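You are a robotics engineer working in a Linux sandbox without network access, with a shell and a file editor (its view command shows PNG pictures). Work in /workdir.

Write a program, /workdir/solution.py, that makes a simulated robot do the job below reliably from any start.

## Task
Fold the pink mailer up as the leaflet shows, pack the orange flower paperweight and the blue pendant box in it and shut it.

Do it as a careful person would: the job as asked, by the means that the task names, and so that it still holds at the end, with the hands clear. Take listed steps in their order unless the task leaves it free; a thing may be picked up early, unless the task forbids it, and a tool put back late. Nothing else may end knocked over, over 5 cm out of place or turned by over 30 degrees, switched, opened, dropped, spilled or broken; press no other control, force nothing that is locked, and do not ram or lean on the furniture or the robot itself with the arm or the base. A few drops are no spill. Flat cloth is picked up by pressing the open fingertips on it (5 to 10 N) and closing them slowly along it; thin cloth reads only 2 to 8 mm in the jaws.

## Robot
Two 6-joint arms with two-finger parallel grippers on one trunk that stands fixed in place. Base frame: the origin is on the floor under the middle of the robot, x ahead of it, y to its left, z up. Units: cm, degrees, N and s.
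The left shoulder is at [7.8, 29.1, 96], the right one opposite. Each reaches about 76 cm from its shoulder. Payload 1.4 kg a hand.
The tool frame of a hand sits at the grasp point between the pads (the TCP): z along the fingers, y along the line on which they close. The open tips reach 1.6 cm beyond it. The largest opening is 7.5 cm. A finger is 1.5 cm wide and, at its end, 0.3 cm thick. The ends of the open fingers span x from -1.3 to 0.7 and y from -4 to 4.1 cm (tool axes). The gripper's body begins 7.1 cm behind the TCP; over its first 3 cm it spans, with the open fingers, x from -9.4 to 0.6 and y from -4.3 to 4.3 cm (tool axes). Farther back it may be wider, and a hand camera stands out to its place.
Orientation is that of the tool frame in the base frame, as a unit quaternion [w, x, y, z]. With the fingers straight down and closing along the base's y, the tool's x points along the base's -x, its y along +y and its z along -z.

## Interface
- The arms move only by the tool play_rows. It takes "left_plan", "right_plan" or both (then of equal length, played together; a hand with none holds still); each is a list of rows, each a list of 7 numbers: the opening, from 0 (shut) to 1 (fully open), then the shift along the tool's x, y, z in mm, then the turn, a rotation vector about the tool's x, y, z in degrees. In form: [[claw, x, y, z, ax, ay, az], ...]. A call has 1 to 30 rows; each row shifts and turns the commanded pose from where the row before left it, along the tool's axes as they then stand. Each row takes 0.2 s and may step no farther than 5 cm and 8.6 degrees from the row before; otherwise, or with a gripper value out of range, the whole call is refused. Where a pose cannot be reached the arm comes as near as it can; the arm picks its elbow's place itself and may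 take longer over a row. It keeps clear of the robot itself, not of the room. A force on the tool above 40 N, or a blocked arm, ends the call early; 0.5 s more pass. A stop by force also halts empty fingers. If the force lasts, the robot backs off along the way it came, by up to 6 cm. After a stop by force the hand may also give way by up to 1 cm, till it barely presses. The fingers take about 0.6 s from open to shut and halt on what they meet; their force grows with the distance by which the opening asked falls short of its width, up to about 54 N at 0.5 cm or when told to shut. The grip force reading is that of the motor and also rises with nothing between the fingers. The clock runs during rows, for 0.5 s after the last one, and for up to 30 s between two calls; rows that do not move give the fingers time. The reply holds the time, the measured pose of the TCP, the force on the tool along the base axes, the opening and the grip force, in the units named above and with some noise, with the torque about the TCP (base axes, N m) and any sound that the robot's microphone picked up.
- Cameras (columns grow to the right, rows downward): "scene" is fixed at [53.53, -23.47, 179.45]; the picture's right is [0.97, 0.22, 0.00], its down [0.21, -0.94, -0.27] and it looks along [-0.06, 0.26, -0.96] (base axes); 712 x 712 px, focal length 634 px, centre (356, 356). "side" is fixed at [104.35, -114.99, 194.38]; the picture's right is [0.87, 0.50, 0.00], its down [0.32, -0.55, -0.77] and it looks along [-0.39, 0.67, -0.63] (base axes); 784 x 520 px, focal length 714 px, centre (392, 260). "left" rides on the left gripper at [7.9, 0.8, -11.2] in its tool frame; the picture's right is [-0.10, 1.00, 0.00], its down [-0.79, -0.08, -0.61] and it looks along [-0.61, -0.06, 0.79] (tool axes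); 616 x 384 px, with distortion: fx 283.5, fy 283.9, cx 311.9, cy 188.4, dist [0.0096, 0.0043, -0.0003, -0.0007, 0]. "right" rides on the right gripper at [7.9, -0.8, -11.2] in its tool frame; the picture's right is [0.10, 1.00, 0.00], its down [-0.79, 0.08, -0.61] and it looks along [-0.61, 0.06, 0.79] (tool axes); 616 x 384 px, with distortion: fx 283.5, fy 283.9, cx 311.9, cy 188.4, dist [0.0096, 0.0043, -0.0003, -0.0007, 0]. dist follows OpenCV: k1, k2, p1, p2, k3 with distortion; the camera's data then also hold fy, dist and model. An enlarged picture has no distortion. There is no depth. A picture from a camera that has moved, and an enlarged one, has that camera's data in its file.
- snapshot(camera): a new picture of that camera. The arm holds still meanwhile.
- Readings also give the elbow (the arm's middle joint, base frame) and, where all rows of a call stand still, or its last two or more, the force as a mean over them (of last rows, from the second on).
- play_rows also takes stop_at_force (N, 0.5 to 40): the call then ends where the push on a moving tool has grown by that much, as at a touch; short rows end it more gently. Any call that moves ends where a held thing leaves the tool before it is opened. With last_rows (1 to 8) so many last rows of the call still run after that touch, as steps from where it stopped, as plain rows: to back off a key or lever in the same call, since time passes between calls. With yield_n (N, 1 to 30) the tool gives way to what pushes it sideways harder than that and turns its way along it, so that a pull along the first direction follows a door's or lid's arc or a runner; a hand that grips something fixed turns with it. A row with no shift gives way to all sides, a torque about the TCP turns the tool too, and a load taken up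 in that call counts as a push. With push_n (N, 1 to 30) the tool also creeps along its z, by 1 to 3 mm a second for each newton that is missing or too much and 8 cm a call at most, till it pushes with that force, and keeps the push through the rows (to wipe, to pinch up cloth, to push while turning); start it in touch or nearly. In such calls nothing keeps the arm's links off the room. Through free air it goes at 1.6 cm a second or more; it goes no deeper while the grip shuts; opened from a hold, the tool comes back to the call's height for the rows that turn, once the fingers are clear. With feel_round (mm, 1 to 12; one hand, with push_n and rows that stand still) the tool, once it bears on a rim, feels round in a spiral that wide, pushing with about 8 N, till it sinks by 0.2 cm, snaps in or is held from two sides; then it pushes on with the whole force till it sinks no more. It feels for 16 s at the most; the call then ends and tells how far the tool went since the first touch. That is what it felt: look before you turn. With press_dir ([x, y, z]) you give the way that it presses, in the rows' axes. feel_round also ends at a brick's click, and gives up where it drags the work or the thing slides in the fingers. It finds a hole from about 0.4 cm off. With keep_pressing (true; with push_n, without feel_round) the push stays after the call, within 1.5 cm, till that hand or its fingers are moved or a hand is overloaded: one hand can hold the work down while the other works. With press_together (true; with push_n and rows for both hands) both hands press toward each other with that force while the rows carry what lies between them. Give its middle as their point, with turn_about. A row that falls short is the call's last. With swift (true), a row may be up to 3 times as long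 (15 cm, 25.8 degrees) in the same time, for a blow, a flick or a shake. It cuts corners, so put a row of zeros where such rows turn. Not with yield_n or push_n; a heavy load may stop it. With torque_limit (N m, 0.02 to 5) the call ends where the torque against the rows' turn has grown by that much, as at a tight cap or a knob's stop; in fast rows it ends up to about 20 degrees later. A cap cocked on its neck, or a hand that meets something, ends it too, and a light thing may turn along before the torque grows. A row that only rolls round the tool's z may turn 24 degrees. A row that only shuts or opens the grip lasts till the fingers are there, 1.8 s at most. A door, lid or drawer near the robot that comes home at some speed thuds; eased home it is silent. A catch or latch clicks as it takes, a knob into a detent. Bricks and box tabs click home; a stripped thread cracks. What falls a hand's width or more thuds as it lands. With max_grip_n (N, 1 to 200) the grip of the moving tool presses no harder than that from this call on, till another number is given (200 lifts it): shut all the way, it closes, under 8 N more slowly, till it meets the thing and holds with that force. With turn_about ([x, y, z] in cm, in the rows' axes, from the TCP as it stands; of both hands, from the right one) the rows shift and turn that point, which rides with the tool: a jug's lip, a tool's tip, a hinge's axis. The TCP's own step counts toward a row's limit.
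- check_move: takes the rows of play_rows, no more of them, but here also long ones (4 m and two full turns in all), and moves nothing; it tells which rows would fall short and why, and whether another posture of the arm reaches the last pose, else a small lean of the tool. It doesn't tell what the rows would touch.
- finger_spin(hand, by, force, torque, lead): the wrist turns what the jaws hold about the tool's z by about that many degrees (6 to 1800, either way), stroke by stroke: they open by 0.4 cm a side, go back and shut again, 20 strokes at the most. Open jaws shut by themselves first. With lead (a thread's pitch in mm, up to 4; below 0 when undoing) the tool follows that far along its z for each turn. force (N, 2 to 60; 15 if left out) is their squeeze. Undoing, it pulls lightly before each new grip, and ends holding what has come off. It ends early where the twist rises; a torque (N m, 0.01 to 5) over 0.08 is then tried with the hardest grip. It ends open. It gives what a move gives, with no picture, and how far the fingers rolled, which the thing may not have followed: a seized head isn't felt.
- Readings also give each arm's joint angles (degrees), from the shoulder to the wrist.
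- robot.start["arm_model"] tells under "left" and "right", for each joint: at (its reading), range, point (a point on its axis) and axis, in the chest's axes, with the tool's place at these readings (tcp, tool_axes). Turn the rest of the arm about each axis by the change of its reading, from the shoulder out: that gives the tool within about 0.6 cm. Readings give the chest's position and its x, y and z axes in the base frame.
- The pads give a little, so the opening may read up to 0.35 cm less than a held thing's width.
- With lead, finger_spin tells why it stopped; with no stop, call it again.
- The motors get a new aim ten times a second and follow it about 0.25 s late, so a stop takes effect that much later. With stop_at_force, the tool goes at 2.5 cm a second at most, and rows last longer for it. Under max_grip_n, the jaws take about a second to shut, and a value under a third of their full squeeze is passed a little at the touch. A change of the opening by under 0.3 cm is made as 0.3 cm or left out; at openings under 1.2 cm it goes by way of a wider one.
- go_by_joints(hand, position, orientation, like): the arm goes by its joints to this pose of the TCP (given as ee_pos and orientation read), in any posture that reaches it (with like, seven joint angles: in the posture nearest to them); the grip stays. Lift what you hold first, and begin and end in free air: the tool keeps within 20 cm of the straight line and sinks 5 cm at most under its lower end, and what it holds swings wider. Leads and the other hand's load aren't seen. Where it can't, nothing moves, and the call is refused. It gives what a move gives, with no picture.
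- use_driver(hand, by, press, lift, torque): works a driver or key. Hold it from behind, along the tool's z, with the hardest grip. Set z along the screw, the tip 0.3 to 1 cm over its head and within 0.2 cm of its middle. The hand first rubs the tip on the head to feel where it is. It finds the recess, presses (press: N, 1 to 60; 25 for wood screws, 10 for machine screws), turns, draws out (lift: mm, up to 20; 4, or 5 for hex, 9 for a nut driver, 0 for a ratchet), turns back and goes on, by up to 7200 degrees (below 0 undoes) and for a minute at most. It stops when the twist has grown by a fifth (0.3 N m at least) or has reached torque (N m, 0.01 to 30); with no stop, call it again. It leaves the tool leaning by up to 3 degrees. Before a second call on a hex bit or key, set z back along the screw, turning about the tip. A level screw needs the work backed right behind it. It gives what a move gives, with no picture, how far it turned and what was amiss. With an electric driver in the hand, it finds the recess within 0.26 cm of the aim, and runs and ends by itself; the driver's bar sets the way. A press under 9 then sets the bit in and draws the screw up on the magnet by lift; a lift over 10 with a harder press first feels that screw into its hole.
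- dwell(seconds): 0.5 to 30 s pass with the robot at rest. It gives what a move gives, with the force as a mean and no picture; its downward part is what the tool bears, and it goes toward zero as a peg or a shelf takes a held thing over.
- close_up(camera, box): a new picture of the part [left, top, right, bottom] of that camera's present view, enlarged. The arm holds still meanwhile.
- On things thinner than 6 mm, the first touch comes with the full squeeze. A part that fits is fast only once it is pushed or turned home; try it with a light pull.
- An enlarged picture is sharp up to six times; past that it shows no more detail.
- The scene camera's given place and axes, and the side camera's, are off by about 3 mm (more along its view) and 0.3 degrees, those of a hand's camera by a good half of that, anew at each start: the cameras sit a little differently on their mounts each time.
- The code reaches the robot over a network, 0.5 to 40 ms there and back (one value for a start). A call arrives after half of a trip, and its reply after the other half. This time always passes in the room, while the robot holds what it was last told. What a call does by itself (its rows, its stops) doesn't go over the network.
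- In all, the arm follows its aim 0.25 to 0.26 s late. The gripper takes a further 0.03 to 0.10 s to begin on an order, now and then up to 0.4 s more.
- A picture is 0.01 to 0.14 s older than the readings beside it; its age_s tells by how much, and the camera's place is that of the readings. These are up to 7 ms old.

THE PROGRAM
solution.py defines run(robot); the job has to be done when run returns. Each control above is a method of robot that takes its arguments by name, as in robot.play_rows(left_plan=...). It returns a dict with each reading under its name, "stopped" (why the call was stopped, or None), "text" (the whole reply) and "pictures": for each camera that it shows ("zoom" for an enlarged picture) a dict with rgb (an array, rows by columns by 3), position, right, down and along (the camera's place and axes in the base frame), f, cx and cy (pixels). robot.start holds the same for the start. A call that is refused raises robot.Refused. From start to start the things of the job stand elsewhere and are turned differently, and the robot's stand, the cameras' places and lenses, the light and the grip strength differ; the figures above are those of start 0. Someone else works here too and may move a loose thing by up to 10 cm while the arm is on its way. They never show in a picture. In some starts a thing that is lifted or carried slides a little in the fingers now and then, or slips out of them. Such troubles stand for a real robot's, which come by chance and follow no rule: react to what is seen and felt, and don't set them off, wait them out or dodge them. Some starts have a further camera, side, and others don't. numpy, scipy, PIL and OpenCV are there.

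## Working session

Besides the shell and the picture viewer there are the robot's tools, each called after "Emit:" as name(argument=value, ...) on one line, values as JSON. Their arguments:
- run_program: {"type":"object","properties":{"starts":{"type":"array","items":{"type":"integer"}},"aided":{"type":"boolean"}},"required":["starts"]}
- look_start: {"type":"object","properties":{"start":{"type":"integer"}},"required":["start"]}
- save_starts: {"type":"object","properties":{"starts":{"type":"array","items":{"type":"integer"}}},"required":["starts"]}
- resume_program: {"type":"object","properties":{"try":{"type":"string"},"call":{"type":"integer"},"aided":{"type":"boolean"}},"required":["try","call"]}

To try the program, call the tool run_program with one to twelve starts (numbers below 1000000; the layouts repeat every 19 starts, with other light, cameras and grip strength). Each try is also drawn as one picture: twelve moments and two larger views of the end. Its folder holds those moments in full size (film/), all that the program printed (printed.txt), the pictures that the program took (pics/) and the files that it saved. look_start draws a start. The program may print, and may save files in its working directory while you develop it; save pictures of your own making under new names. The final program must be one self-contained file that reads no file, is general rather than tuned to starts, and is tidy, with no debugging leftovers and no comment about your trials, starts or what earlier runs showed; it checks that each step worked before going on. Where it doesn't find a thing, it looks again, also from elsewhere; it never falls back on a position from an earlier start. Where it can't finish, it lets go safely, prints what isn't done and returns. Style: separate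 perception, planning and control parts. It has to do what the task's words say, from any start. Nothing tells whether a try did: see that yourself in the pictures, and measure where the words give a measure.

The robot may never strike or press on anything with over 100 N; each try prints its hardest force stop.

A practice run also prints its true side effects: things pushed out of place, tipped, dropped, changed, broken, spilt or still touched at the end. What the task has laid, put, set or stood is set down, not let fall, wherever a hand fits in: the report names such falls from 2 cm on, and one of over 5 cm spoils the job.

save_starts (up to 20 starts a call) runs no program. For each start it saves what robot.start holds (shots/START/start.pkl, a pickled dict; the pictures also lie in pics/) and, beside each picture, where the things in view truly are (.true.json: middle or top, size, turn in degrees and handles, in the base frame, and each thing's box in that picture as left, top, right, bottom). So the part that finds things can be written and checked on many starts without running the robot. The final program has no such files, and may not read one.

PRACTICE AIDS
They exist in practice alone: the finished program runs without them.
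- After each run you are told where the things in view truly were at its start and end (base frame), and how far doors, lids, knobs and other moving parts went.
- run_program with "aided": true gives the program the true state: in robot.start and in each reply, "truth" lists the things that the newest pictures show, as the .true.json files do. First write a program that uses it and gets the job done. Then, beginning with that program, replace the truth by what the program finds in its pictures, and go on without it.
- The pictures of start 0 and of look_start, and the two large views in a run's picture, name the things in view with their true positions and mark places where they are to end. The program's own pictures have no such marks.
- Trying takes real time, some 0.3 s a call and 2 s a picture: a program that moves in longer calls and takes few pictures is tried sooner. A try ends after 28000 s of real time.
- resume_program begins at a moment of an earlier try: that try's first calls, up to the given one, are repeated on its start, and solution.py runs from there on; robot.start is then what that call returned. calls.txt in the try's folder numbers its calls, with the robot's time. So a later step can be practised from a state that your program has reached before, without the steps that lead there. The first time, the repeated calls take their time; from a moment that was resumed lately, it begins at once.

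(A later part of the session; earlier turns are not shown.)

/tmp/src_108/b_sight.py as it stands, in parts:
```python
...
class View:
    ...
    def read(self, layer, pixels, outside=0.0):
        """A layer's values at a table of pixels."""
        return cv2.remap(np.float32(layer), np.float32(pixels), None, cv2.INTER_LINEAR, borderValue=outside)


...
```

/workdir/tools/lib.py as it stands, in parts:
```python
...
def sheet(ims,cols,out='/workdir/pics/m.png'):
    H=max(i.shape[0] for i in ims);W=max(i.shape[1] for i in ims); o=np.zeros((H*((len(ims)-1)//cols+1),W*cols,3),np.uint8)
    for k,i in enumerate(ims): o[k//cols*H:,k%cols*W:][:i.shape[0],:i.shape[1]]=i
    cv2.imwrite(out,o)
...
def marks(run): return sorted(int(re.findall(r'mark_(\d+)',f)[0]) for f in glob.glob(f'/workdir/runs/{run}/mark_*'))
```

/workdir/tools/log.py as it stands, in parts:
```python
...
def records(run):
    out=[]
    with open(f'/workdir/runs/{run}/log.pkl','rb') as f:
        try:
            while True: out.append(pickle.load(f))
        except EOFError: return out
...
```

```bash
cd /workdir; ./py <<'EOF'
from lib import *
for run in ('108_start128','108_start125'):
    m=marks(run)[-1]
    n,T,_=pickle.loads(zlib.decompress(open(f'/workdir/runs/{run}/mark_{m}.pkl','rb').read()))
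    for k,v in T.items():
        if 'right' in k or 'mailer' in k or k in('lid','tuck flap') or 'now' not in v: print(k,{a:b for a,b in v.items() if a not in('box',)})
    print()
EOF
sed -n 333,357p src/e_steps.py; ls runs/108_start128 | head -20; ls runs/108_start128/pics | tail -5
```

```text
pink mailer {'name': 'pink mailer', 'centre': [37.6, 13.2, 74.1], 'size': [17.6, 10.3, 0.3], 'yaw': -82.0, 'tilt': 0, 'foot_top_z': [74.0, 74.3]}
orange flower paperweight {'name': 'orange flower paperweight', 'centre': [38.5, 10.3, 75.4], 'size': [4.4, 4.4, 2.2], 'yaw': -119.0, 'tilt': 0, 'foot_top_z': [74.3, 76.5]}
inside {'name': 'pink mailer inside', 'top': [38.0, 13.3, 74.3], 'size': [13.2, 7.6], 'yaw': -82.0}
blue pendant box {'name': 'blue pendant box', 'centre': [37.3, 16.6, 75.3], 'size': [5.0, 7.0, 2.0], 'yaw': 98.0, 'tilt': 0, 'foot_top_z': [74.3, 76.3]}
right inner wall {'name': 'pink mailer right inner wall', 'centre': [38.7, 5.1, 77.0], 'handles': [[38.7, 5.2, 75.2]], 'moves': 'turns', 'axis': [-0.99, -0.13, 0.0], 'pivot': [38.7, 5.1, 79.6], 'now': 102.7, 'shut_open': [90.0, 0.0]}
right wall top {'name': 'pink mailer right wall top', 'centre': [38.7, 4.8, 79.5], 'moves': 'turns', 'axis': [-0.99, -0.13, 0.0], 'pivot': [38.8, 4.4, 79.5], 'now': 76.3, 'shut_open': [90.0, 0.0]}
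lid {'name': 'pink mailer lid', 'centre': [37.7, 13.2, 79.7], 'moves': 'turns', 'axis': [0.13, -0.99, 0.0], 'pivot': [42.7, 13.9, 79.4], 'now': 86.9, 'shut_open': [90.0, 0.0]}
right outer wall {'name': 'pink mailer right outer wall', 'centre': [38.8, 4.5, 76.8], 'moves': 'turns', 'axis': [-0.99, -0.12, 0.0], 'pivot': [38.8, 4.6, 74.1], 'now': 89.6, 'shut_open': [90.0, 0.0]}
right front ear {'name': 'pink mailer right front ear', 'centre': [35.8, 4.4, 76.7], 'handles': [[37.5, 4.6, 76.3]], 'moves': 'turns', 'axis': [0.0, 0.0, 1.0], 'pivot': [33.6, 4.1, 76.9], 'now': 89.5, 'shut_open': [90.0, 0.0]}
tuck flap {'name': 'pink mailer tuck flap', 'centre': [32.8, 12.6, 77.7], 'handles': [[32.8, 12.6, 76.1]], 'moves': 'turns', 'axis': [0.13, -0.99, 0.0], 'pivot': [32.8, 12.6, 80.0], 'now': 92.5, 'shut_open': [90.0, 0.0]}
right back ear {'name': 'pink mailer right back ear', 'centre': [41.8, 5.5, 76.7], 'handles': [[40.1, 5.3, 76.4]], 'moves': 'turns', 'axis': [-0.02, 0.0, -1.0], 'pivot': [44.0, 5.8, 76.9], 'now': 89.5, 'shut_open': [90.0, 0.0]}
right lid wing {'name': 'pink mailer right lid wing', 'centre': [38.6, 5.6, 77.8], 'handles': [[37.4, 5.5, 76.2]], 'moves': 'turns', 'axis': [0.99, 0.13, -0.05], 'pivot': [38.9, 5.6, 79.7], 'now': 91.4, 'shut_open': [90.0, 0.0]}
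mailer leaflet {'name': 'mailer leaflet', 'centre': [60.3, 42.7, 87.3], 'size': [42.0, 19.3, 26.5], 'yaw': -56.0, 'tilt': 0, 'foot_top_z': [74.0, 100.5]}
purple gift board {'name': 'purple gift board', 'centre': [55.6, 6.0, 74.5], 'size': [13.0, 22.0, 1.1], 'yaw': 161.0, 'tilt': 0, 'foot_top_z': [74.0, 75.1]}

pink mailer {'name': 'pink mailer', 'centre': [39.0, 11.5, 74.1], 'size': [17.6, 10.3, 0.3], 'yaw': -82.0, 'tilt': 0, 'foot_top_z': [74.0, 74.3]}
orange flower paperweight {'name': 'orange flower paperweight', 'centre': [40.1, 8.4, 75.4], 'size': [4.4, 4.4, 2.2], 'yaw': 49.0, 'tilt': 0, 'foot_top_z': [74.3, 76.5]}
inside {'name': 'pink mailer inside', 'top': [39.4, 11.5, 74.3], 'size': [13.2, 7.6], 'yaw': -82.0}
blue pendant box {'name': 'blue pendant box', 'centre': [38.2, 14.9, 75.3], 'size': [5.0, 7.0, 2.0], 'yaw': 97.0, 'tilt': 0, 'foot_top_z': [74.3, 76.3]}
right outer wall {'name': 'pink mailer right outer wall', 'centre': [40.1, 3.1, 76.8], 'moves': 'turns', 'axis': [-0.99, -0.17, 0.0], 'pivot': [40.1, 3.1, 74.1], 'now': 89.6, 'shut_open': [90.0, 0.0]}
right back ear {'name': 'pink mailer right back ear', 'centre': [43.0, 3.9, 76.7], 'handles': [[41.3, 3.6, 76.3]], 'moves': 'turns', 'axis': [0.0, 0.0, -1.0], 'pivot': [45.2, 4.3, 76.9], 'now': 89.5, 'shut_open': [90.0, 0.0]}
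right front ear {'name': 'pink mailer right front ear', 'centre': [37.4, 2.6, 76.7], 'handles': [[39.1, 2.9, 76.3]], 'moves': 'turns', 'axis': [-0.01, 0.0, 1.0], 'pivot': [35.1, 2.3, 76.9], 'now': 89.4, 'shut_open': [90.0, 0.0]}
lid {'name': 'pink mailer lid', 'centre': [39.1, 11.5, 79.3], 'moves': 'turns', 'axis': [0.15, -0.99, 0.0], 'pivot': [44.0, 12.2, 79.4], 'now': 90.8, 'shut_open': [90.0, 0.0]}
right wall top {'name': 'pink mailer right wall top', 'centre': [40.3, 3.0, 79.5], 'moves': 'turns', 'axis': [-0.99, -0.15, 0.0], 'pivot': [40.3, 2.7, 79.5], 'now': 78.4, 'shut_open': [90.0, 0.0]}
tuck flap {'name': 'pink mailer tuck flap', 'centre': [34.2, 10.8, 76.8], 'handles': [[34.2, 10.8, 75.3]], 'moves': 'turns', 'axis': [0.15, -0.99, 0.0], 'pivot': [34.2, 10.8, 79.1], 'now': 88.8, 'shut_open': [90.0, 0.0]}
right lid wing {'name': 'pink mailer right lid wing', 'centre': [40.2, 3.8, 77.4], 'handles': [[39.2, 3.7, 75.6]], 'moves': 'turns', 'axis': [0.99, 0.15, 0.03], 'pivot': [40.4, 3.9, 79.3], 'now': 89.1, 'shut_open': [90.0, 0.0]}
mailer leaflet {'name': 'mailer leaflet', 'centre': [60.7, 44.7, 87.3], 'size': [42.0, 19.3, 26.5], 'yaw': -44.0, 'tilt': 0, 'foot_top_z': [74.0, 100.5]}
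right inner wall {'name': 'pink mailer right inner wall', 'centre': [40.2, 3.4, 77.0], 'handles': [[40.2, 3.5, 75.2]], 'moves': 'turns', 'axis': [-0.99, -0.15, 0.0], 'pivot': [40.2, 3.4, 79.6], 'now': 100.7, 'shut_open': [90.0, 0.0]}
purple gift board {'name': 'purple gift board', 'centre': [54.4, -9.2, 74.5], 'size': [13.0, 22.0, 1.1], 'yaw': 30.0, 'tilt': 0, 'foot_top_z': [74.0, 75.1]}

def roll_stations(mailer, side):
    """Open jaws take a creased side flap between them, stand its outer wall up and swing its inner wall down."""
    s, (outer, top, inner) = outward(side), side_flap(side)
    out = mailer.way(s, 0)
    touching = (outer, top, inner, side + " front ear", side + " back ear")
    forward_leans = swung(with_jaws(out, -Z), mailer.way(1, 0), range(0, 45, 3))
    inward = lambda tilt: Z * sin(tilt) - out * cos(tilt)

    def station(place, tilt, gap, state, load):
        return Station(place, lambda R: (R[..., 2, 0] / 0.9) ** 2, gap, state, touching, load, 3, turn(np.cross(Z, out), tilt), forward_leans)

    stations, start = [], mailer.folds[outer]
    for angle, reach, spare, force, tilt in ((start, 7.5, 0.9, 0, 38), (start, 3.8, 0.8, 0, 38), (start / 2 + 45, 3.8, 0, 2, 41), (90, 3.9, 0, 3.5, 44)):
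        state = mailer.folded({outer: angle})
        outer_tip = state.on(outer, s * (WALL_U + reach), 0, -CARD / 2 - spare)
        stations.append(station(outer_tip + inward(tilt) * FULL_GAP / 2, tilt, FULL_GAP, state, force * state.facing(outer)))
    stations.append(station(outer_tip + inward(42) * 2.9, 42, 5.8, state, force * state.facing(outer)))
    for swing, reach, tilt in ((88, 3.8, 32), (115, 3.7, 20), (135, 3.6, 10), (150, 3.5, 4), (163, 3.4, 0)):
        state = mailer.folded({outer: 90, top: 0.55 * swing, inner: 0.45 * swing})
        inner_tip = state.on(inner, s * (INNER_U + reach), 0, -CARD)
        gap = (WALL_U + CARD / 2 - (inner_tip - mailer.origin) @ out) / cos(tilt)
        stations.append(station(inner_tip - inward(tilt) * gap / 2, tilt, gap, state, -3 * out - 1.5 * Z))
    return stations + [station(mailer.at(s * 8.4, 0, 2.4), -5, 1.5, mailer.folded(dict(zip(side_flap(side), ROLLED))), -1.5 * out)]


calls.txt
film
film.png
log.pkl
mark_1027.pkl
mark_109.pkl
mark_119.pkl
mark_129.pkl
mark_139.pkl
mark_154.pkl
mark_164.pkl
mark_174.pkl
mark_208.pkl
mark_246.pkl
mark_260.pkl
mark_273.pkl
mark_288.pkl
mark_322.pkl
mark_333.pkl
mark_358.pkl
978_zoom.png
979_zoom.json
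979_zoom.png
981_zoom.json
981_zoom.png
```

```bash
cd /workdir; ls runs/108_start128/pics | awk -F_ '$1>=776 && $1<=812' | grep png | tr '\n' ' '; ls runs/108_start128/pics | awk -F_ '$1>=1000' | grep png| tr '\n' ' '; ls runs/108_start128/film; python3 tools/log.py 108_start128 999 1024 l | cut -c1-200; echo; python3 tools/brief.py 108_start125 | tail -5
```

```text
779_zoom.png 796_zoom.png 1001_zoom.png 1002_zoom.png 1003_zoom.png 1006_zoom.png 1023_zoom.png 1024_zoom.png 1025_zoom.png 1027_zoom.png 1045_zoom.png 1046_zoom.png 1047_zoom.png 1049_zoom.png 1075_zoom.png 1076_zoom.png 1077_zoom.png 00_0s.png
01_104s.png
02_245s.png
03_514s.png
04_697s.png
05_933s.png
06_1149s.png
07_1292s.png
08_1440s.png
09_1574s.png
10_1762s.png
11_2085s.png
999 approach>travel
1001 shut_lid>trim |L 0.3,-1.5,16.1 lag -0.3,-0.1,-0.2 ld 0,0,0 f 4,5,1 g 7.50/0
1002 shut_lid>trim |L 0.0,-1.6,15.9 lag -0.0,-0.1,-0.0 ld 0,0,0 f 0,0,-2 g 7.50/0
1003 shut_lid |L -0.2,-1.7,11.0 lag 0.2,0.0,-0.1 ld 0,0,0 f -0,1,-4 g 7.50/0
1004 steer>work |L -0.0,-2.9,9.4 lag 0.0,-0.4,0.2 ld 0,0,-2 f -3,-5,-1 g 7.50/0
1005 steer>work |L -0.0,-3.0,9.4 lag 0.0,-0.3,0.2 ld 0,-0,-1 f -2,-3,-1 g 7.50/0
1006 steer>work |L -0.1,-2.9,9.7 lag 0.1,0.6,-0.1 ld 0,-1,-1 f 4,4,-0 g 5.28/1
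1007 steer>work |L -0.1,-2.8,9.7 lag 0.1,0.4,-0.1 ld 0,-0,-1 f 4,5,-3 g 5.48/0
1008 steer>work |L -0.0,-2.1,9.5 lag 0.0,0.3,-0.0 ld 0,0,-3 f 2,6,-3 g 4.21/1
1009 steer>work |L -0.0,-2.1,9.5 lag 0.0,0.3,-0.0 ld 0,1,-3 f 3,6,-4 g 4.21/1
1010 steer>work |L -0.0,-1.7,9.5 lag 0.0,0.3,-0.1 ld 0,1,-3 f 0,2,-5 g 3.28/4
1011 steer>work |L -0.1,-1.7,9.4 lag 0.1,0.3,-0.1 ld -0,1,-3 f -1,3,-6 g 3.28/4
1012 steer>work |L -0.1,-2.2,8.3 lag 0.1,0.1,-0.3 ld -0,1,-5 f -4,-1,-5 g 3.29/4
1013 steer>work |L -0.1,-2.3,8.2 lag 0.1,0.1,-0.2 ld 0,2,-6 f -3,-0,-7 g 3.29/4
1014 steer>work |L -0.1,-2.8,6.7 lag 0.1,0.1,-0.2 ld 0,2,-7 f -3,-0,-6 g 3.70/6
1015 steer>work |L 0.1,-2.6,5.6 lag -0.1,-0.8,0.7 ld 0,2,-8 f 4,4,-3 g 4.60/0
1016 steer>work |L 0.1,-2.7,5.6 lag -0.1,-0.6,0.6 ld 0,1,-6 f 1,-0,1 g 4.61/0
1017 steer>work |L 0.3,-3.1,5.5 lag -0.3,-0.4,0.2 ld 0,0,-5 f 5,4,-2 g 4.60/0
1018 steer>work |L 0.2,-3.1,5.5 lag -0.2,-0.4,0.2 ld 0,-0,-4 f 3,5,-2 g 4.61/0
1019 steer>work |L 0.2,-3.2,5.5 lag -0.2,-0.3,0.2 ld 0,-1,-3 f 3,2,-1 g 4.61/1
1020 steer>work |L 0.2,-3.5,5.6 lag -0.2,-0.0,0.1 ld -0,-1,-3 f 3,3,-1 g 4.61/0
1021 shut_lid>work |L 0.2,-3.6,5.3 lag -0.2,0.1,0.4 ld 0,0,-18 f -1,-0,-20 g 4.58/0
1022 shut_lid>wait |L 0.2,-3.6,5.3 lag -0.2,0.1,0.4 ld 0,0,-18 f -2,0,-20 g 4.58/0
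1023 shut_lid>work |L 0.1,-4.7,9.8 lag -0.1,-0.1,-0.0 ld 0,0,0 f 0,0,3 g 7.39/0
1024 rest>travel

right lid wing @660 [r15] => 38.4,11.7,-81 RLW=92 #685
bend the tuck flap @685 [r20] => 38.7,11.8,-80 RLW=89 TF=55 #708
tuck flap @708 [l0] => 38.7,11.8,-80 TF=80 #731
tip the lid @731 [l7] => 38.5,11.5,-81 L=31 #752
shut the lid @752 [l0] => 39.0,11.5,-82 L=91 TF=89 ERR [0.34, 0.34, 0.73] RLW-15 LLW-24 #779
```

```bash
cd /workdir; ls runs/108_start128/pics | grep png | tr '\n' ' '; ./py <<'EOF'
from lib import *
from log import records
for r in records('108_start128'):
    if 1010<=r['n']<=1027 and r['true']: print(r['n'],r['chain'][-1],{k:round(v,1) for k,v in r['true'][1].items() if k in('lid','tuck flap','front wall','back wall','right wall top','right inner wall','right lid wing','left lid wing')})
print()
for r in records('108_start125'):
    if 765<=r['n']<=779 and r['true']: print(r['n'],r['chain'][-1],{k:round(v,1) for k,v in r['true'][1].items() if k in('lid','tuck flap','front wall','back wall','right wall top','right inner wall','right lid wing','left lid wing')})
ims=[cv2.resize(cv2.imread(f'/workdir/runs/108_start128/pics/{n}_zoom.png'),(600,600)) for n in (1075,1076,1077)]
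sheet(ims,3)
EOF
```

```text
000_left.png 000_right.png 000_scene.png 000_side.png 004_scene.png 007_zoom.png 008_zoom.png 012_left.png 016_left.png 020_left.png 023_left.png 027_left.png 031_left.png 034_left.png 040_right.png 043_right.png 047_right.png 051_right.png 055_right.png 058_right.png 062_right.png 064_zoom.png 068_zoom.png 069_zoom.png 070_zoom.png 071_scene.png 075_zoom.png 082_zoom.png 083_zoom.png 084_zoom.png 085_scene.png 087_zoom.png 1001_zoom.png 1002_zoom.png 1003_zoom.png 1006_zoom.png 100_zoom.png 101_zoom.png 1023_zoom.png 1024_zoom.png 1025_zoom.png 1027_zoom.png 102_zoom.png 103_scene.png 1045_zoom.png 1046_zoom.png 1047_zoom.png 1049_zoom.png 105_zoom.png 1075_zoom.png 1076_zoom.png 1077_zoom.png 118_zoom.png 119_zoom.png 120_zoom.png 121_scene.png 125_zoom.png 130_zoom.png 131_zoom.png 132_zoom.png 133_scene.png 137_zoom.png 142_zoom.png 143_zoom.png 144_zoom.png 145_scene.png 149_zoom.png 153_zoom.png 154_zoom.png 155_zoom.png 156_scene.png 159_zoom.png 164_zoom.png 165_zoom.png 166_zoom.png 167_scene.png 169_zoom.png 180_zoom.png 181_zoom.png 182_zoom.png 183_scene.png 187_zoom.png 191_zoom.png 192_zoom.png 193_zoom.png 194_scene.png 197_zoom.png 202_zoom.png 203_zoom.png 204_zoom.png 205_scene.png 207_zoom.png 238_zoom.png 239_zoom.png 240_zoom.png 241_scene.png 243_zoom.png 278_zoom.png 279_zoom.png 280_zoom.png 281_scene.png 284_zoom.png 293_zoom.png 294_zoom.png 295_zoom.png 296_scene.png 298_zoom.png 306_zoom.png 307_zoom.png 308_zoom.png 309_scene.png 311_zoom.png 322_zoom.png 323_zoom.png 324_zoom.png 325_scene.png 327_zoom.png 355_zoom.png 356_scene.png 357_zoom.png 358_zoom.png 359_zoom.png 360_zoom.png 361_scene.png 364_zoom.png 369_zoom.png 370_zoom.png 371_zoom.png 372_scene.png 374_zoom.png 395_zoom.png 396_zoom.png 397_zoom.png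 398_scene.png 400_zoom.png 410_zoom.png 411_zoom.png 412_zoom.png 413_scene.png 415_zoom.png 425_zoom.png 426_zoom.png 427_zoom.png 428_scene.png 430_zoom.png 457_zoom.png 458_zoom.png 459_zoom.png 460_scene.png 462_zoom.png 488_zoom.png 489_zoom.png 490_zoom.png 491_scene.png 493_zoom.png 519_zoom.png 520_zoom.png 521_zoom.png 522_scene.png 524_zoom.png 552_zoom.png 553_zoom.png 554_zoom.png 555_scene.png 557_zoom.png 566_zoom.png 567_zoom.png 568_zoom.png 569_scene.png 571_zoom.png 580_zoom.png 581_zoom.png 582_zoom.png 583_scene.png 585_zoom.png 590_zoom.png 598_zoom.png 615_zoom.png 673_zoom.png 674_scene.png 675_zoom.png 676_zoom.png 677_zoom.png 678_zoom.png 679_scene.png 681_zoom.png 689_zoom.png 690_zoom.png 691_zoom.png 692_scene.png 694_zoom.png 703_zoom.png 704_zoom.png 705_zoom.png 706_scene.png 708_zoom.png 717_zoom.png 718_zoom.png 719_zoom.png 720_scene.png 722_zoom.png 730_zoom.png 731_zoom.png 732_zoom.png 733_scene.png 735_zoom.png 743_zoom.png 744_zoom.png 745_zoom.png 746_scene.png 747_zoom.png 748_zoom.png 749_zoom.png 750_scene.png 752_zoom.png 760_zoom.png 761_zoom.png 762_zoom.png 763_scene.png 765_zoom.png 771_zoom.png 779_zoom.png 796_zoom.png 827_zoom.png 828_zoom.png 829_zoom.png 830_scene.png 831_zoom.png 832_zoom.png 834_left.png 838_left.png 850_zoom.png 851_zoom.png 852_zoom.png 853_scene.png 854_zoom.png 855_zoom.png 857_left.png 860_right.png 862_right.png 873_zoom.png 874_zoom.png 875_zoom.png 876_scene.png 877_zoom.png 879_left.png 881_zoom.png 883_left.png 886_zoom.png 906_zoom.png 907_zoom.png 908_zoom.png 910_zoom.png 928_zoom.png 929_zoom.png 930_zoom.png 932_zoom.png 951_zoom.png 952_zoom.png 953_zoom.png 955_zoom.png 977_zoom.png 978_zoom.png 979_zoom.png 981_zoom.png 
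```

View /workdir/pics/m.png

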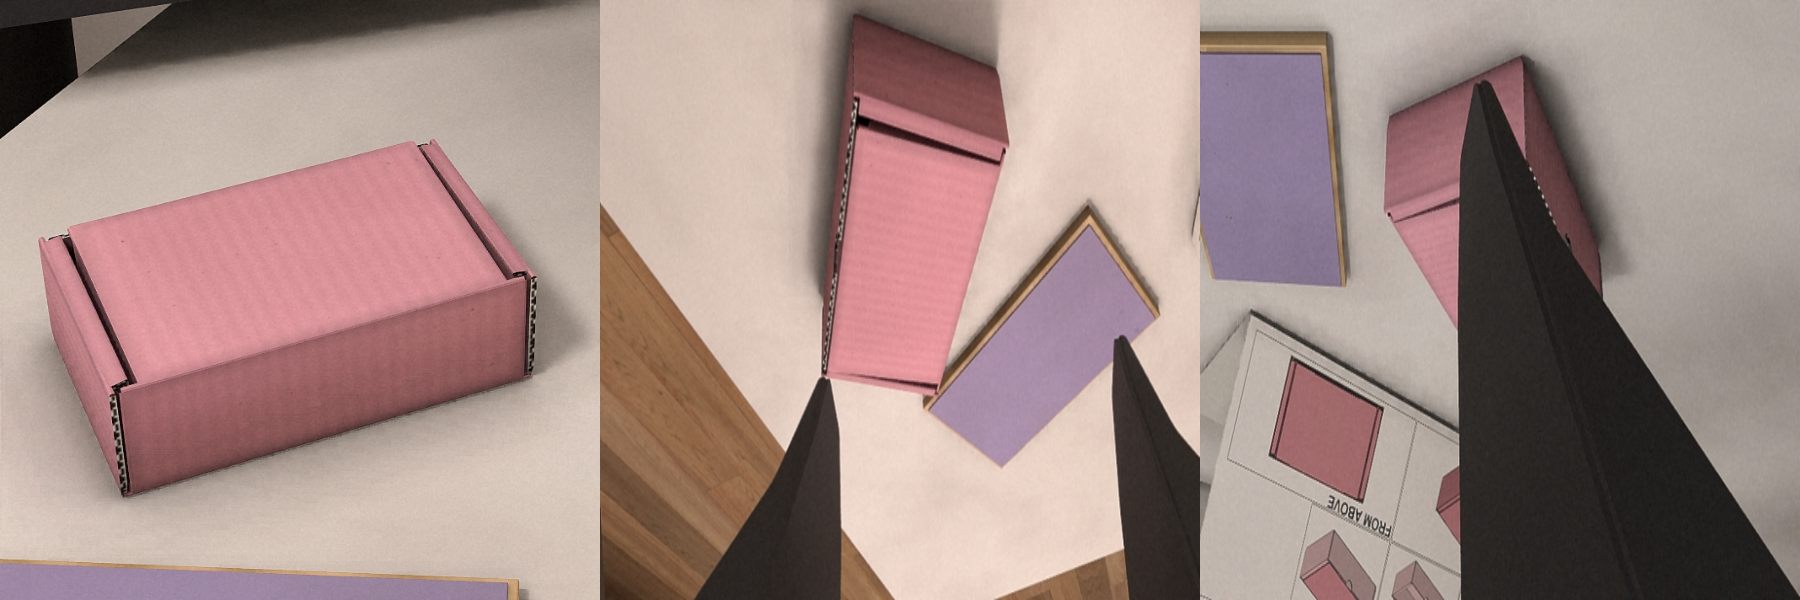

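```bash
cd /workdir; for d in runs/108_start* runs/107_start11[23579] runs/107_start121; do echo -n "$d: "; grep '^LOOK' $d/printed.txt | tail -1 | grep -o ' BW=[0-9]*\| FW=[0-9]*\| L=[0-9]*\| TF=[0-9]*\| .LW=[0-9]*\|agree [0-9.]*' | tr '\n' ' '; echo -n " TRUE"; grep '^TRUE' $d/printed.txt | tail -1 | cut -d'|' -f1 | grep -o ' BW=[0-9]*\| L=[0-9]*\| TF=[0-9]*' | tr '\n' ' '; echo; done; sed -n '/^class Edges/,$p' src/b_sight.py
```

```text
runs/108_start114:  FW=90  BW=91  L=91  TF=88  RLW=72  LLW=60 agree 0.93  TRUE BW=91  L=92  TF=88 
runs/108_start118:  FW=90  BW=91  L=90  TF=86  RLW=72  LLW=62 agree 0.91  TRUE BW=91  L=91  TF=88 
runs/108_start120:  FW=90  BW=92  L=90  TF=104  RLW=72  LLW=66 agree 0.94  TRUE BW=91  L=91  TF=88 
runs/108_start122:  FW=90  BW=92  L=90  TF=84  RLW=73  LLW=67 agree 0.95  TRUE BW=91  L=91  TF=89 
runs/108_start124:  FW=89  BW=92  L=92  TF=84  RLW=62  LLW=88 agree 0.89  TRUE BW=91  L=91  TF=88 
runs/108_start125:  FW=90  BW=91  L=90  TF=82  RLW=74  LLW=69 agree 0.93  TRUE BW=91  L=91  TF=89 
runs/108_start126:  FW=90  BW=91  L=92  TF=112  RLW=72  LLW=60 agree 0.90  TRUE BW=91  L=91  TF=88 
runs/108_start127:  FW=90  BW=92  L=91  TF=84  RLW=66  LLW=72 agree 0.91  TRUE BW=91  L=91  TF=88 
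runs/108_start128:  FW=92  BW=90  L=89  TF=112  RLW=71  LLW=59 agree 0.77  TRUE BW=90  L=87  TF=92 
runs/108_start129:  FW=93  BW=  L=1  TF=1  RLW=  LLW=3 agree 0.95  TRUE
runs/108_start130:  FW=90  BW=92  L=90  TF=83  RLW=72  LLW=66 agree 0.92  TRUE BW=91  L=91  TF=88 
runs/108_start98:  FW=90  BW=92  L=90  TF=86  RLW=73  LLW=65 agree 0.94  TRUE BW=91  L=90  TF=90 
runs/107_start112:  FW=90  BW=91  L=91  TF=88  RLW=74  LLW=72  TRUE BW=91  L=91  TF=88 
runs/107_start113:  FW=90  BW=91  L=91  TF=85  RLW=76  LLW=59  TRUE BW=91  L=91  TF=88 
runs/107_start115:  FW=90  BW=92  L=90  TF=84  RLW=71  LLW=66  TRUE BW=91  L=90  TF=90 
runs/107_start117:  FW=89  BW=92  L=90  TF=122  RLW=66  LLW=75  TRUE BW=91  L=91  TF=88 
runs/107_start119:  FW=90  BW=92  L=90  TF=88  RLW=74  LLW=76  TRUE BW=91  L=91  TF=88 
runs/107_start121:  FW=90  BW=91  L=91  TF=88  RLW=72  LLW=73  TRUE BW=91  L=91  TF=88 
class Edges:
    """The borders of pink that a view should show of the mailer, each matched with one within reach in the picture."""

    def __init__(self, mailer, view, reach, panels=PANELS):
        which = np.flatnonzero(np.isin(RIM_PANELS, [list(PANELS).index(name) for name in panels]))
        points, ways = rim_points(mailer, which)
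        across, margin = unit(np.cross(ways, points - view.eye)), max(reach / 3, 0.07)
        (near, pink), (far, other) = (cast_rays(mailer, view.eye, points + s * margin * across) for s in (1, -1))
        shown = (pink != other) & (np.minimum(near, far) > np.linalg.norm(points - view.eye, axis=1) - 0.5 - 3 * margin)
        steps = np.linspace(-1, 1, 25) * (reach + 2 * margin)
        lines = view.project(points[:, None] + steps[:, None] * (np.where(pink, -1, 1)[:, None] * across)[:, None])
        shown &= (view.depth(points) > 4) & (view.read(view.hidden, lines, 1).max(1) < 0.5)
        profile, span = view.read(view.pink, lines)[shown], max(1, round(12 * margin / (reach + 2 * margin)))
        fall = profile[:, :-2 * span] - profile[:, 2 * span:]
        middles = steps[span:-span]
        peak = (fall - 0.2 * (middles / reach) ** 2).argmax(1)
        self.strength = fall[np.arange(len(fall)), peak]
        weights = np.maximum(fall - 0.4 * self.strength[:, None], 1e-6) * (np.abs(middles - middles[peak, None]) < 1.5 * margin)
        self.offsets = weights @ middles / weights.sum(1)
        pixels_per_cm = (lines[shown, 13] - lines[shown, 11]) / (steps[13] - steps[11])
        self.found = lines[shown, 12] + self.offsets[:, None] * pixels_per_cm
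        normals = unit(view.project(points + 0.05 * ways) - view.project(points))[shown, ::-1] * [1, -1]
        self.gauge = normals * view.depth(points[shown])[:, None] / view.f
        self.which, self.reach = which[shown], reach
        self.cells = np.round(lines[shown, 12] * view.depth(mailer.origin) / view.f / 0.7) @ [1, 1000]

    def misses(self, mailer, view):
        """How far the matched borders lie from those of a mailer, in cm."""
        return ((view.project(rim_points(mailer, self.which)[0]) - self.found) * self.gauge).sum(1)

    @property
    def matches(self):
        return np.clip(self.strength / 0.5, 0, 1) * np.exp(-((self.offsets / self.reach) ** 2))

    @property
    def support(self):
        """The borders that the picture bears out, less those that it doesn't; those that coincide in it count once."""
        _, cell, counts = np.unique(self.cells, return_inverse=True, return_counts=True)
        return ((self.matches - 0.4) / counts[cell]).sum()


def adjust(model, spreads, reaches, start=None):
    """The values for which a model, which gives pairs of mailer and view, fits the pictures; spreads say how far from zero they are likely."""
    x, spreads = np.zeros(len(spreads)) if start is None else start.copy(), np.array(spreads, float)
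    for reach in reaches:
        edges = [Edges(mailer, view, reach) for mailer, view in model(x)]
        misses = lambda x: np.concatenate([e.misses(*pair) for e, pair in zip(edges, model(x))])
        miss, trust = misses(x), np.concatenate([np.clip(e.strength / 0.4 - 0.5, 0, 1) for e in edges])
        slopes = np.array([(misses(x + 0.01 * step) - miss) / 0.01 for step in np.diag(spreads)]).T
        scale, change = max(reach / 4, 0.06), np.zeros(len(x))
        for wide in (3, 2, 1, 1, 1):
            weights = trust / ((wide * scale) ** 2 + (miss + slopes @ change) ** 2) / 4
            change = -np.linalg.solve(slopes.T * weights @ slopes + np.eye(len(x)), slopes.T * weights @ miss + x / spreads)
        x += change * spreads
    return x


def search_mailer(view, mailer, turns, within=np.inf):
    """The place, within some distance of the one thought, at which the mailer's shape covers the pink of a view best."""
    cell, count = 0.4, 170
    pink = view.pink - 0.4 * (1 - view.pink) * (1 - view.hidden)
    reach = np.linspace(-1, 1, 2 * count + 1) * count * cell
    seen = view.read(pink, view.project(mailer.origin + reach[:, None, None] * Y + reach[:, None] * X))
    near, options = np.uint8(np.hypot(*(np.indices((count + 1, count + 1)) - count / 2)) * cell < within), []
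    for angle in turns:
        turned, shape = Mailer(mailer.origin, mailer.yaw + angle, mailer.folds), np.zeros((count + 1, count + 1), np.float32)
        for name, (origin, axes) in turned.frames().items():
            shadow = view.on_level(view.project(origin + PANELS[name][3] @ axes.T), TABLE) - mailer.origin
            cv2.fillPoly(shape, [np.int32(8 * (shadow[:, :2] / cell + count / 2))], 1, shift=3)
        shape -= 0.5 * (cv2.dilate(shape, np.ones((5, 5))) - shape)
        _, score, _, corner = cv2.minMaxLoc(cv2.matchTemplate(seen, shape, cv2.TM_CCORR), near)
        options.append((score, angle, corner))
    _, angle, corner = max(options)
    return Mailer(mailer.origin[:2] + (np.array(corner) - count / 2) * cell, mailer.yaw + angle, mailer.folds)


def carried_by(panel):
    """A panel and all that hang on it."""
    return [panel] + [name for child, (parent, *_) in PANELS.items() if parent == panel for name in carried_by(child)]


def nudged(mailer, x):
    """A mailer with its place, its turn and, as far as they are given, its folds changed."""
    changes = np.r_[0, x[3:], np.zeros(len(PANELS))]
    return Mailer(mailer.origin[:2] + x[:2], mailer.yaw + x[2], {name: fold + change for (name, fold), change in zip(mailer.folds.items(), changes)})


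def panned(view, twist):
    return view.moved(view.eye, 0, rot_exp(twist))


def aimed(view, mailer, spread, reaches):
    """A view with its camera so turned that it shows the mailer in its place."""
    return panned(view, adjust(lambda x: [(mailer, panned(view, x))], [spread] * 3, reaches))


def fit_place(view, mailer):
    return nudged(mailer, adjust(lambda x: [(nudged(mailer, x), view)], [1, 1, 3], (1.2, 0.7, 0.45, 0.3)))


def cover(view, mailer):
    """By how many square cm the pink outweighs the rest within the mailer's outline; on its base, anything may lie."""
    shape = np.zeros(view.pink.shape, np.uint8)
    for name, (origin, axes) in mailer.frames().items():
        corners = origin + PANELS[name][3] @ axes.T
        cv2.fillPoly(shape, [np.int32(8 * view.project(corners))], 2 if name == "base" else 1, shift=3)
    votes = np.where(shape == 2, 1, 2 * view.pink - 1)[(shape > 0) & (view.hidden < 0.5)]
    return votes.sum() * (view.depth(mailer.origin) / view.f) ** 2


def fold_options(mailer, panel):
    """The folds that a panel may have, each with those that may go with it."""
    lowest = 0 if PANELS[panel][0] == "base" else -52 if "ear" in panel or panel == "lid" else -12
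    for angle in np.arange(lowest, 121, 2 if panel in ("back wall", "lid") else 4):
        yield {panel: angle}
        if panel == "lid" and 60 < angle < 88:
            yield {panel: angle, "tuck flap": np.interp(angle, [60, 68, 91], [107, 102, 88])}
        if "outer wall" in panel and angle < 70:
            yield from (dict(zip(carried_by(panel), (angle, *folds))) for folds in ((0, 25), (55, 36)))


def search_fold(views, mailer, panel):
    """The mailer with a panel so folded that it, and what hangs on it, matches the views best."""

    def likeness(state):
        support = sum(Edges(state, view, 0.25, PANELS if panel == "lid" else carried_by(panel)).support + 0.6 * cover(view, state) for view in views)
        return support - sum(abs(state.folds[name] - mailer.folds[name]) for name in PANELS) / 30

    return max((mailer.folded(folds) for folds in fold_options(mailer, panel)), key=likeness)


def is_covered(view, mailer, panel):
    points = rim_points(mailer, RIM_PANELS == list(PANELS).index(panel))[0]
    return view.read(view.hidden, view.project(points[None]), 1).mean() > 0.5


def ill_fitting(views, mailer):
    """The panels whose borders aren't where the views should show them."""
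    edges = [Edges(mailer, view, 0.3) for view in views]
    matches, panels = np.concatenate([e.matches for e in edges]), np.concatenate([RIM_PANELS[e.which] for e in edges])
    return [name for k, name in enumerate(PANELS) if k and (panels == k).sum() > 8 and matches[panels == k].mean() < 0.3]


def lid_contrast(view, mailer):
    """How much darker a view is just outside the lid's three free edges than just inside them."""
    corners = np.array([(-WING_U, LID_V), (-WING_U, TUCK_V + 0.08), (WING_U, TUCK_V + 0.08), (WING_U, LID_V)])
    spots, inward = np.linspace(corners[:-1], corners[1:], 31)[3:-3], 0.15 * np.array([(1, 0), (0, -1), (-1, 0)])
    origin, axes = mailer.frames()["lid"]
    inside, outside = (view.project(origin + np.insert(spots + s * inward, 2, -CARD / 2, -1) @ axes.T) for s in (1, -1))
    darker = 1 - view.read(view.bright, outside) / np.maximum(view.read(view.bright, inside), 0.001)
    return (np.clip(darker, -0.3, 0.3) * (view.read(view.hidden, inside, 1) < 0.5)).mean(0).sum()


def fit_lid(views, mailer):
    """A lid that is nearly shut has pink all round it, so it is told by its edges' shadows; without them it isn't taken as shut."""
    if mailer.folds["lid"] < 66:
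        return mailer
    states = [mailer.folded({"lid": angle}) for angle in range(66, 95)]
    contrasts = [sum(lid_contrast(view, state) for view in views) for state in states]
    return states[np.argmax(contrasts)] if max(contrasts) > 0.9 else mailer.folded({"lid": min(mailer.folds["lid"], 87)})


def fit_mailer(above, others, mailer, doubtful=()):
    """The mailer as views show it, from a guess that may be far out at the folds of the doubtful panels."""
    mailer = fit_place(above, mailer)
    others = [aimed(view, mailer, 0.5, (0.8, 0.5, 0.3)) for view in others]
    for panel in doubtful:
        mailer = search_fold((above, *others), mailer, panel)
    spreads = [0.5, 0.5, 2] + [6 if name in doubtful else 2.5 for name in PANELS][1:]

    def model(x):
        state, twists = nudged(mailer, x[:len(spreads)]), x[len(spreads):].reshape(-1, 3)
        return [(state, above)] + [(state, panned(view, twist)) for view, twist in zip(others, twists)]

    fitted = model(adjust(model, spreads + [0.3] * 3 * len(others), (0.6, 0.45, 0.3, 0.2, 0.2)))
    mailer, views = fitted[0][0], [view for _, view in fitted]
    more = [panel for panel in ill_fitting(views, mailer) if panel not in doubtful]
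    return fit_mailer(above, views[1:], mailer, [panel for panel in PANELS if panel in (*doubtful, *more)]) if more else fit_lid(views, mailer)


def agreement(view, mailer, reach=0.3):
    """The share of the mailer's borders that a view shows in their places, and their number."""
    matches = Edges(mailer, view, reach).matches
    return matches.sum() / (len(matches) + 5), len(matches)
```

```bash
cd /workdir; cat tools/ajar.py; cat tools/relook.py; sed -n '/^def plan_shut/,$p' src/e_steps.py; sed -n 1,178p src/e_steps.py
```

```text
"""tests the lid's angle by brightness edges on logged looks"""
from relook import *
def lid_scores(views,mailer,angles=np.arange(66,95.),W=7.7,V=20.5,reach=0.15):
    share=np.linspace(0.1,0.9,25)[:,None]
    corners=np.array([(-W,LID_V),(-W,V),(W,V),(W,LID_V)])
    spots=np.concatenate([a+share*(b-a) for a,b in zip(corners,corners[1:])]); inward=np.repeat([(1,0),(0,-1),(-1,0)],25,0)
    out=[]
    for view in views:
        row=[]
        for a in angles:
            o,A=mailer.folded({LID:a}).frames()[LID]
            P=o+np.insert(spots+np.array([reach,-reach])[:,None,None]*inward,2,-CARD/2,-1)@A.T
            px=view.project(P); b=view.read(view.bright,px); seen=view.read(view.hidden,px,1)[0]<0.5
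            row.append((np.clip(1-b[1]/np.maximum(b[0],1e-3),-0.3,0.3)*seen).reshape(3,-1).mean(1))
        out.append(row)
    return angles,np.array(out)
def cases():
    for run in sorted(glob.glob('/workdir/runs/10[346]_start*')+glob.glob('/workdir/runs/097_start*')+glob.glob('/workdir/runs/094_start*')):
        run=os.path.basename(run)
        for mk in marks(run)[-4:]:
            try: t=marked(run,mk)
            except Exception: continue
            if t.folds[LID]>60:
                try: yield run,mk,t,look_views(run,mk)
                except Exception as e: print(run,mk,'skip',repr(e)[:50])
if __name__=='__main__':
    data=[]
    for run,mk,t,(job,views,files) in cases():
        m=job.mailer; views=[views[0]]+[aimed(v,m,0.5,(0.8,0.5,0.3)) for v in views[1:]]
        data.append((run,mk,t.folds[LID],m,views))
        a,S=lid_scores(views,m); tot=S.sum((0,2))
        print(run,mk,'true %.0f seen %.0f'%(t.folds[LID],m.folds[LID]),'->',a[tot.argmax()],'%.2f'%tot.max(),[a[s.sum(1).argmax()] for s in S],'at90 %.2f'%tot[a>=89].max())
"""replays the pictures of a look"""
import os; os.environ['OMP_NUM_THREADS']=os.environ['OPENBLAS_NUM_THREADS']='1'
import sys; sys.path.insert(0,'/workdir/tools')
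from lib import *
def pictures(run):
    L=[l.split() for l in open(f'/workdir/runs/{run}/calls.txt')]; calls=[int(l[0]) for l in L if l[3] in('snapshot','close_up')]
    files=[f for f in sorted(glob.glob(f'/workdir/runs/{run}/pics/*.png'),key=lambda f:int(f.split('/')[-1].split('_')[0])) if '/000_' not in f]
    return dict(zip(calls[::-1],files[::-1]))
class Replay:
    def __init__(s,files): s.files=list(files)
    def snapshot(s,camera): return {'pictures':{camera:pic(s.files.pop(0))}}
    def close_up(s,camera,box): return {'pictures':{'zoom':pic(s.files.pop(0))}}
def view(job,camera,file):
    job.eyes.robot=Replay([file]); job.eyes.window=lambda *a:None; return job.eyes.view(camera)
def truth(run,call): return marked(run,call)
def look_views(run,call):
    job=load(run,call); P=pictures(run); c=call-('scene' in P[call].split('/')[-1])
    return job,[view(job,cam,P[k]) for cam,k in zip(('scene','left','right'),range(c-2,c+1))],[P[k] for k in range(c-2,c+1)]
def plan_shut(scene):
    """One fingertip presses the lid down while the other keeps the tuck flap in, till that is behind the front wall."""
    mailer, across = scene.mailer, scene.mailer.way(1, 0)
    start, stations = mailer.folds[LID], []
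    stroke = [(start, 0, 7.4, 5, 0), (start, 0, 7.4, 0, 0)]
    if start < 77:
        first = max(start, np.clip(max(start + 17, 128 - mailer.folds[TUCK]), 50, 60))  # by then the lid springs against the finger
        tucking = (0, 0, 7.4, 2), (0, 0, 5.5, 2), (0, 0, 4.3, 3), (0, 1, 3.3, 3), (64, 10, 3.4, 4), (77, 15, 3.6, 5)
        least_lean, least_gap = np.interp(first, (50, 64, 77), (0, 10, 15)), np.interp(first, (52, 77), (3.3, 3.6))
        stroke += [(max(angle, first + max(k - 1, 0)), max(lean, least_lean), max(gap, least_gap), 0, force) for k, (angle, lean, gap, force) in enumerate(tucking)]
    for angle, lean, gap, above, force in stroke + [(82, 5, 4.6, 0, 5), (90, -3, 4.7, 0, 6), (90, -3, 7.4, 4, 0)]:
        state, turned = mailer.folded({LID: max(angle, start)}), turn(across, lean)
        place = state.on(LID, 0, TUCK_V - 3.7, -CARD / 2) + turned @ mailer.way(0, -gap / 2) + above * Z
        stations.append(Station(place, upright(70), gap, state, (LID, TUCK, FRONT), -force * Z, 50, turned))
    stations[-2] = stations[-2].straining(-13 * Z)
    attitudes = swung(with_jaws(mailer.way(0, 1), -Z), mailer.way(0, 1), range(-24, 25, 6))
    return cheapest(plan_alone(scene, hand, stations, attitudes) for hand in SIDE)


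# ============================================================================ planning: ways to touch and hold

FRONT, BACK, LID, TUCK = "front wall", "back wall", "lid", "tuck flap"
WINGS = ("left lid wing", "right lid wing")
RIGID = 1000  # how steady a hand has to be that has hold of card
BOTH_FINGERS, FLARE = np.r_[FINGER_BALLS, FINGER_BALLS * [1, -1, 1, 1]], 30


def angle_between(a, b):
    return np.degrees(np.arccos(np.clip((a * b).sum(-1), -1, 1)))


def beyond(x, limit, width):
    return (np.maximum(x - limit, 0) / width) ** 2


def rise(R, way):
    """The angle by which a hand, from its tips to its wrist, runs along a way."""
    return 90 - angle_between(-R[..., 2], way)


def wedge(R, way):
    """The same for whichever of the fingers' two edges runs along it less: the straight one, or the one that flares."""
    return np.minimum(rise(R, way), 90 - angle_between(-R[..., 2] * cos(FLARE) - R[..., 0] * sin(FLARE), way) + 4)


def whichever(R):
    return np.zeros(len(R))


def upright(width):
    return lambda R: (angle_between(-R[..., 2], Z) / width) ** 2


def with_jaws(closing, pointing):
    """Both attitudes in which the jaws close along one way and point along another."""
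    return np.array([np.c_[np.cross(y, pointing), y, pointing] for y in (closing, -closing)])


def swung(attitudes, axis, angles):
    return (turn(axis, np.array(angles))[:, None] @ attitudes).reshape(-1, 3, 3)


PRESS_GAP, PINCH_GAP = 5.0, 3.4
LEVEL_JAWS = swung(swung(FINGERS_DOWN, Y, range(-56, 57, 8)), Z, range(0, 360, 15))


def on_face(point, normal, gap=0.0):
    return lambda R: point + normal * (gap + tip_reach(R, normal))[..., None]


def outward(panel):
    """+1 for a panel of the right side, -1 for one of the left."""
    return 1 if panel.startswith("right") else -1


def side_flap(side):
    return side + " outer wall", side + " wall top", side + " inner wall"


def pushing(mailer, panel, u, v, also=()):
    """The station at which shut fingertips push on a panel's outer face."""
    origin, axes = mailer.frames()[panel]
    point, normal, sides = mailer.on(panel, u, v), -axes[:, 2], PANEL_SIDES[panel]

    def stand_off(R):
        local = (point + BOTH_FINGERS[:, :3] @ transpose(R) - origin) @ axes
        beside = np.maximum((local[..., :2] @ sides[:, :2].T + sides[:, 2]).max(-1), 0)
        bulge = BOTH_FINGERS[:, 3] ** 2 - beside**2
        return np.maximum(tip_reach(R, normal), np.where(bulge > 0, np.sqrt(np.abs(bulge)) + local[..., 2], -9).max(-1))

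    def liking(R):
        return ((stand_off(R) - tip_reach(R, normal)) / 0.9) ** 2 + beyond(-rise(R, normal), -8, 25) + upright(55)(R)

    place = lambda R: point + normal * (CARD / 2 + stand_off(R))[..., None]
    return Station(place, liking, mailer=mailer, touching=(panel, *also))


def round_the_edge(first, panel):
    """Stations that lead from beyond a panel's free edge to behind it."""
    axes = first.mailer.frames()[panel][1]
    behind, past = -1.1 * axes[:, 2], 2.5 * axes @ PANELS[panel][2]
    station = lambda shift, back, touching: Station(
        lambda R: first.place(R) + shift - back * R[..., 2], first.liking, mailer=first.mailer, touching=touching, steady=20, attitudes=first.attitudes)
    return [station(behind + past, 3, ()), station(behind + past, 0, ()), station(behind, 0, (panel,))]


def under_the_edge(mailer, panel, spots, liking, attitudes=None):
    """Stations that slide shut fingertips under a raised edge, clear of the table, on which they would jam."""
    return [Station(on_face(mailer.at(u, v), Z, height), liking, touching=(panel,), steady=20, attitudes=attitudes)
            for (u, v), height in zip(spots, (2.5, 0.5, 0.5))]


class Hold:
    """A way for the helping hand to keep the mailer in place: it presses with a force, or pinches."""

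    def __init__(self, stations, attitudes=None, press=3.0, pinch=0.0, thickness=CARD):
        self.stations, self.attitudes, self.press, self.pinch, self.thickness = stations, attitudes, press, pinch, thickness


def pressing_base(mailer, spots, states, front=-HALF_DEPTH):
    """The holds that press on the base, behind a line, with both tips of the open jaws, so that it can't turn either."""
    holds = []
    for u, v in spots:
        fits = lambda R, v=v: beyond(np.abs(R[..., 1] @ mailer.way(0, PRESS_GAP / 2)), v - front, 0.15)
        above = Station(on_face(mailer.at(u, v, 2.5), Z, CARD), lambda R, fits=fits: upright(38)(R) + fits(R), PRESS_GAP, touching=("base",))
        down = [Station(on_face(mailer.at(u, v), Z, CARD), upright(38 * len(states)), PRESS_GAP, state, ("base",), steady=30) for state in states]
        holds.append(Hold([above, *down], mailer.axes @ LEVEL_JAWS, press=19))
    return holds


def pinching(mailer, panel, spots, states, press=3.0):
    normal, pointing = mailer.facing(panel), -mailer.frames()[panel][1] @ PANELS[panel][2]
    attitudes = swung(with_jaws(normal, pointing), normal, range(-60, 61, 10))
    holds, touching = [], (panel,)
    for spot in spots:
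        point = mailer.on(panel, *spot)
        stations = [Station(point - 4.5 * pointing, upright(30), PINCH_GAP, mailer),
                    Station(point, whichever, PINCH_GAP, mailer, touching, steady=30)]
        stations += [Station(point, whichever, CARD, state, touching, steady=30) for state in states]
        holds.append(Hold(stations, attitudes, press, pinch=25))
    return holds


def holding_blank(mailer, s, states):
    """The holds that keep the blank down from its right (+1) or left side, once the front wall stands."""
    return pressing_base(mailer, [(s * u, 0) for u in (1, 4)], states) + pinching(mailer, FRONT, [(s * u, -8.2) for u in (3, 5.5, -3)], states, 9)


def pinching_side(mailer, side, states):
    """The holds that pinch a finished side wall from above."""
    across, touching, holds = mailer.way(1, 0), (*side_flap(side), side + " front ear", side + " back ear"), []
    attitudes = swung(with_jaws(across, -Z), across, range(-30, 61, 5))
    for v in (-1.5, 1):
        point = mailer.at(outward(side) * 8.45, v, 3.2)
        stations = [Station(point + 4.5 * Z, upright(40), PINCH_GAP + 0.5, mailer),
                    Station(point, whichever, PINCH_GAP + 0.5, mailer, touching, steady=30)]
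        stations += [Station(point, whichever, 1, state, touching, steady=30) for state in states]
        holds.append(Hold(stations, attitudes, press=8, pinch=15, thickness=1))
    return holds


class Plan:
    """The poses of the working hand for one step, and of the helping hand if there is one."""

    def __init__(self, cost, hand, poses, hold=None, hold_poses=None):
        self.cost, self.hand, self.poses, self.hold, self.hold_poses = cost, hand, poses, hold, hold_poses


RESTING = {hand: arm_balls(hand, REST, 0) for hand in SIDE}


def plan_alone(scene, hand, stations, attitudes=None):
    cost, poses, _ = Course(scene, hand, stations, attitudes).best(RESTING[OTHER[hand]], REST)
    return Plan(cost, hand, poses)


def plan_with_help(scene, hand, stations, holds, attitudes=None):
    work = Course(scene, hand, stations, attitudes)
    cost, poses, free = work.best()
    plans = [Plan(cost + 300, hand, poses)]
    push = max((station.strain[:3] * [1, 1, 0] for station in stations), key=np.linalg.norm)
    for rank, hold in enumerate(holds):
        if cost + rank + 3 < min(cheapest(plans).cost, RISKY):
            *first, last = hold.stations
            pressing = [last.straining(force - hold.press * Z * (not last.load.any())) for force in (0 * push, -push)]
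            helper = Course(scene, OTHER[hand], first + pressing, hold.attitudes)
            balls = helper.best(free[::max(1, len(free) // 4)], REST)[2]
            work_cost, poses, balls = work.best(balls[-2:], REST)
            hold_cost, hold_poses, _ = helper.best(balls, REST)
            plans.append(Plan(work_cost + hold_cost + rank, hand, poses, hold, hold_poses[:-1]))
    return cheapest(plans)


def cheapest(plans):
    return min(plans, key=lambda plan: plan.cost)
```

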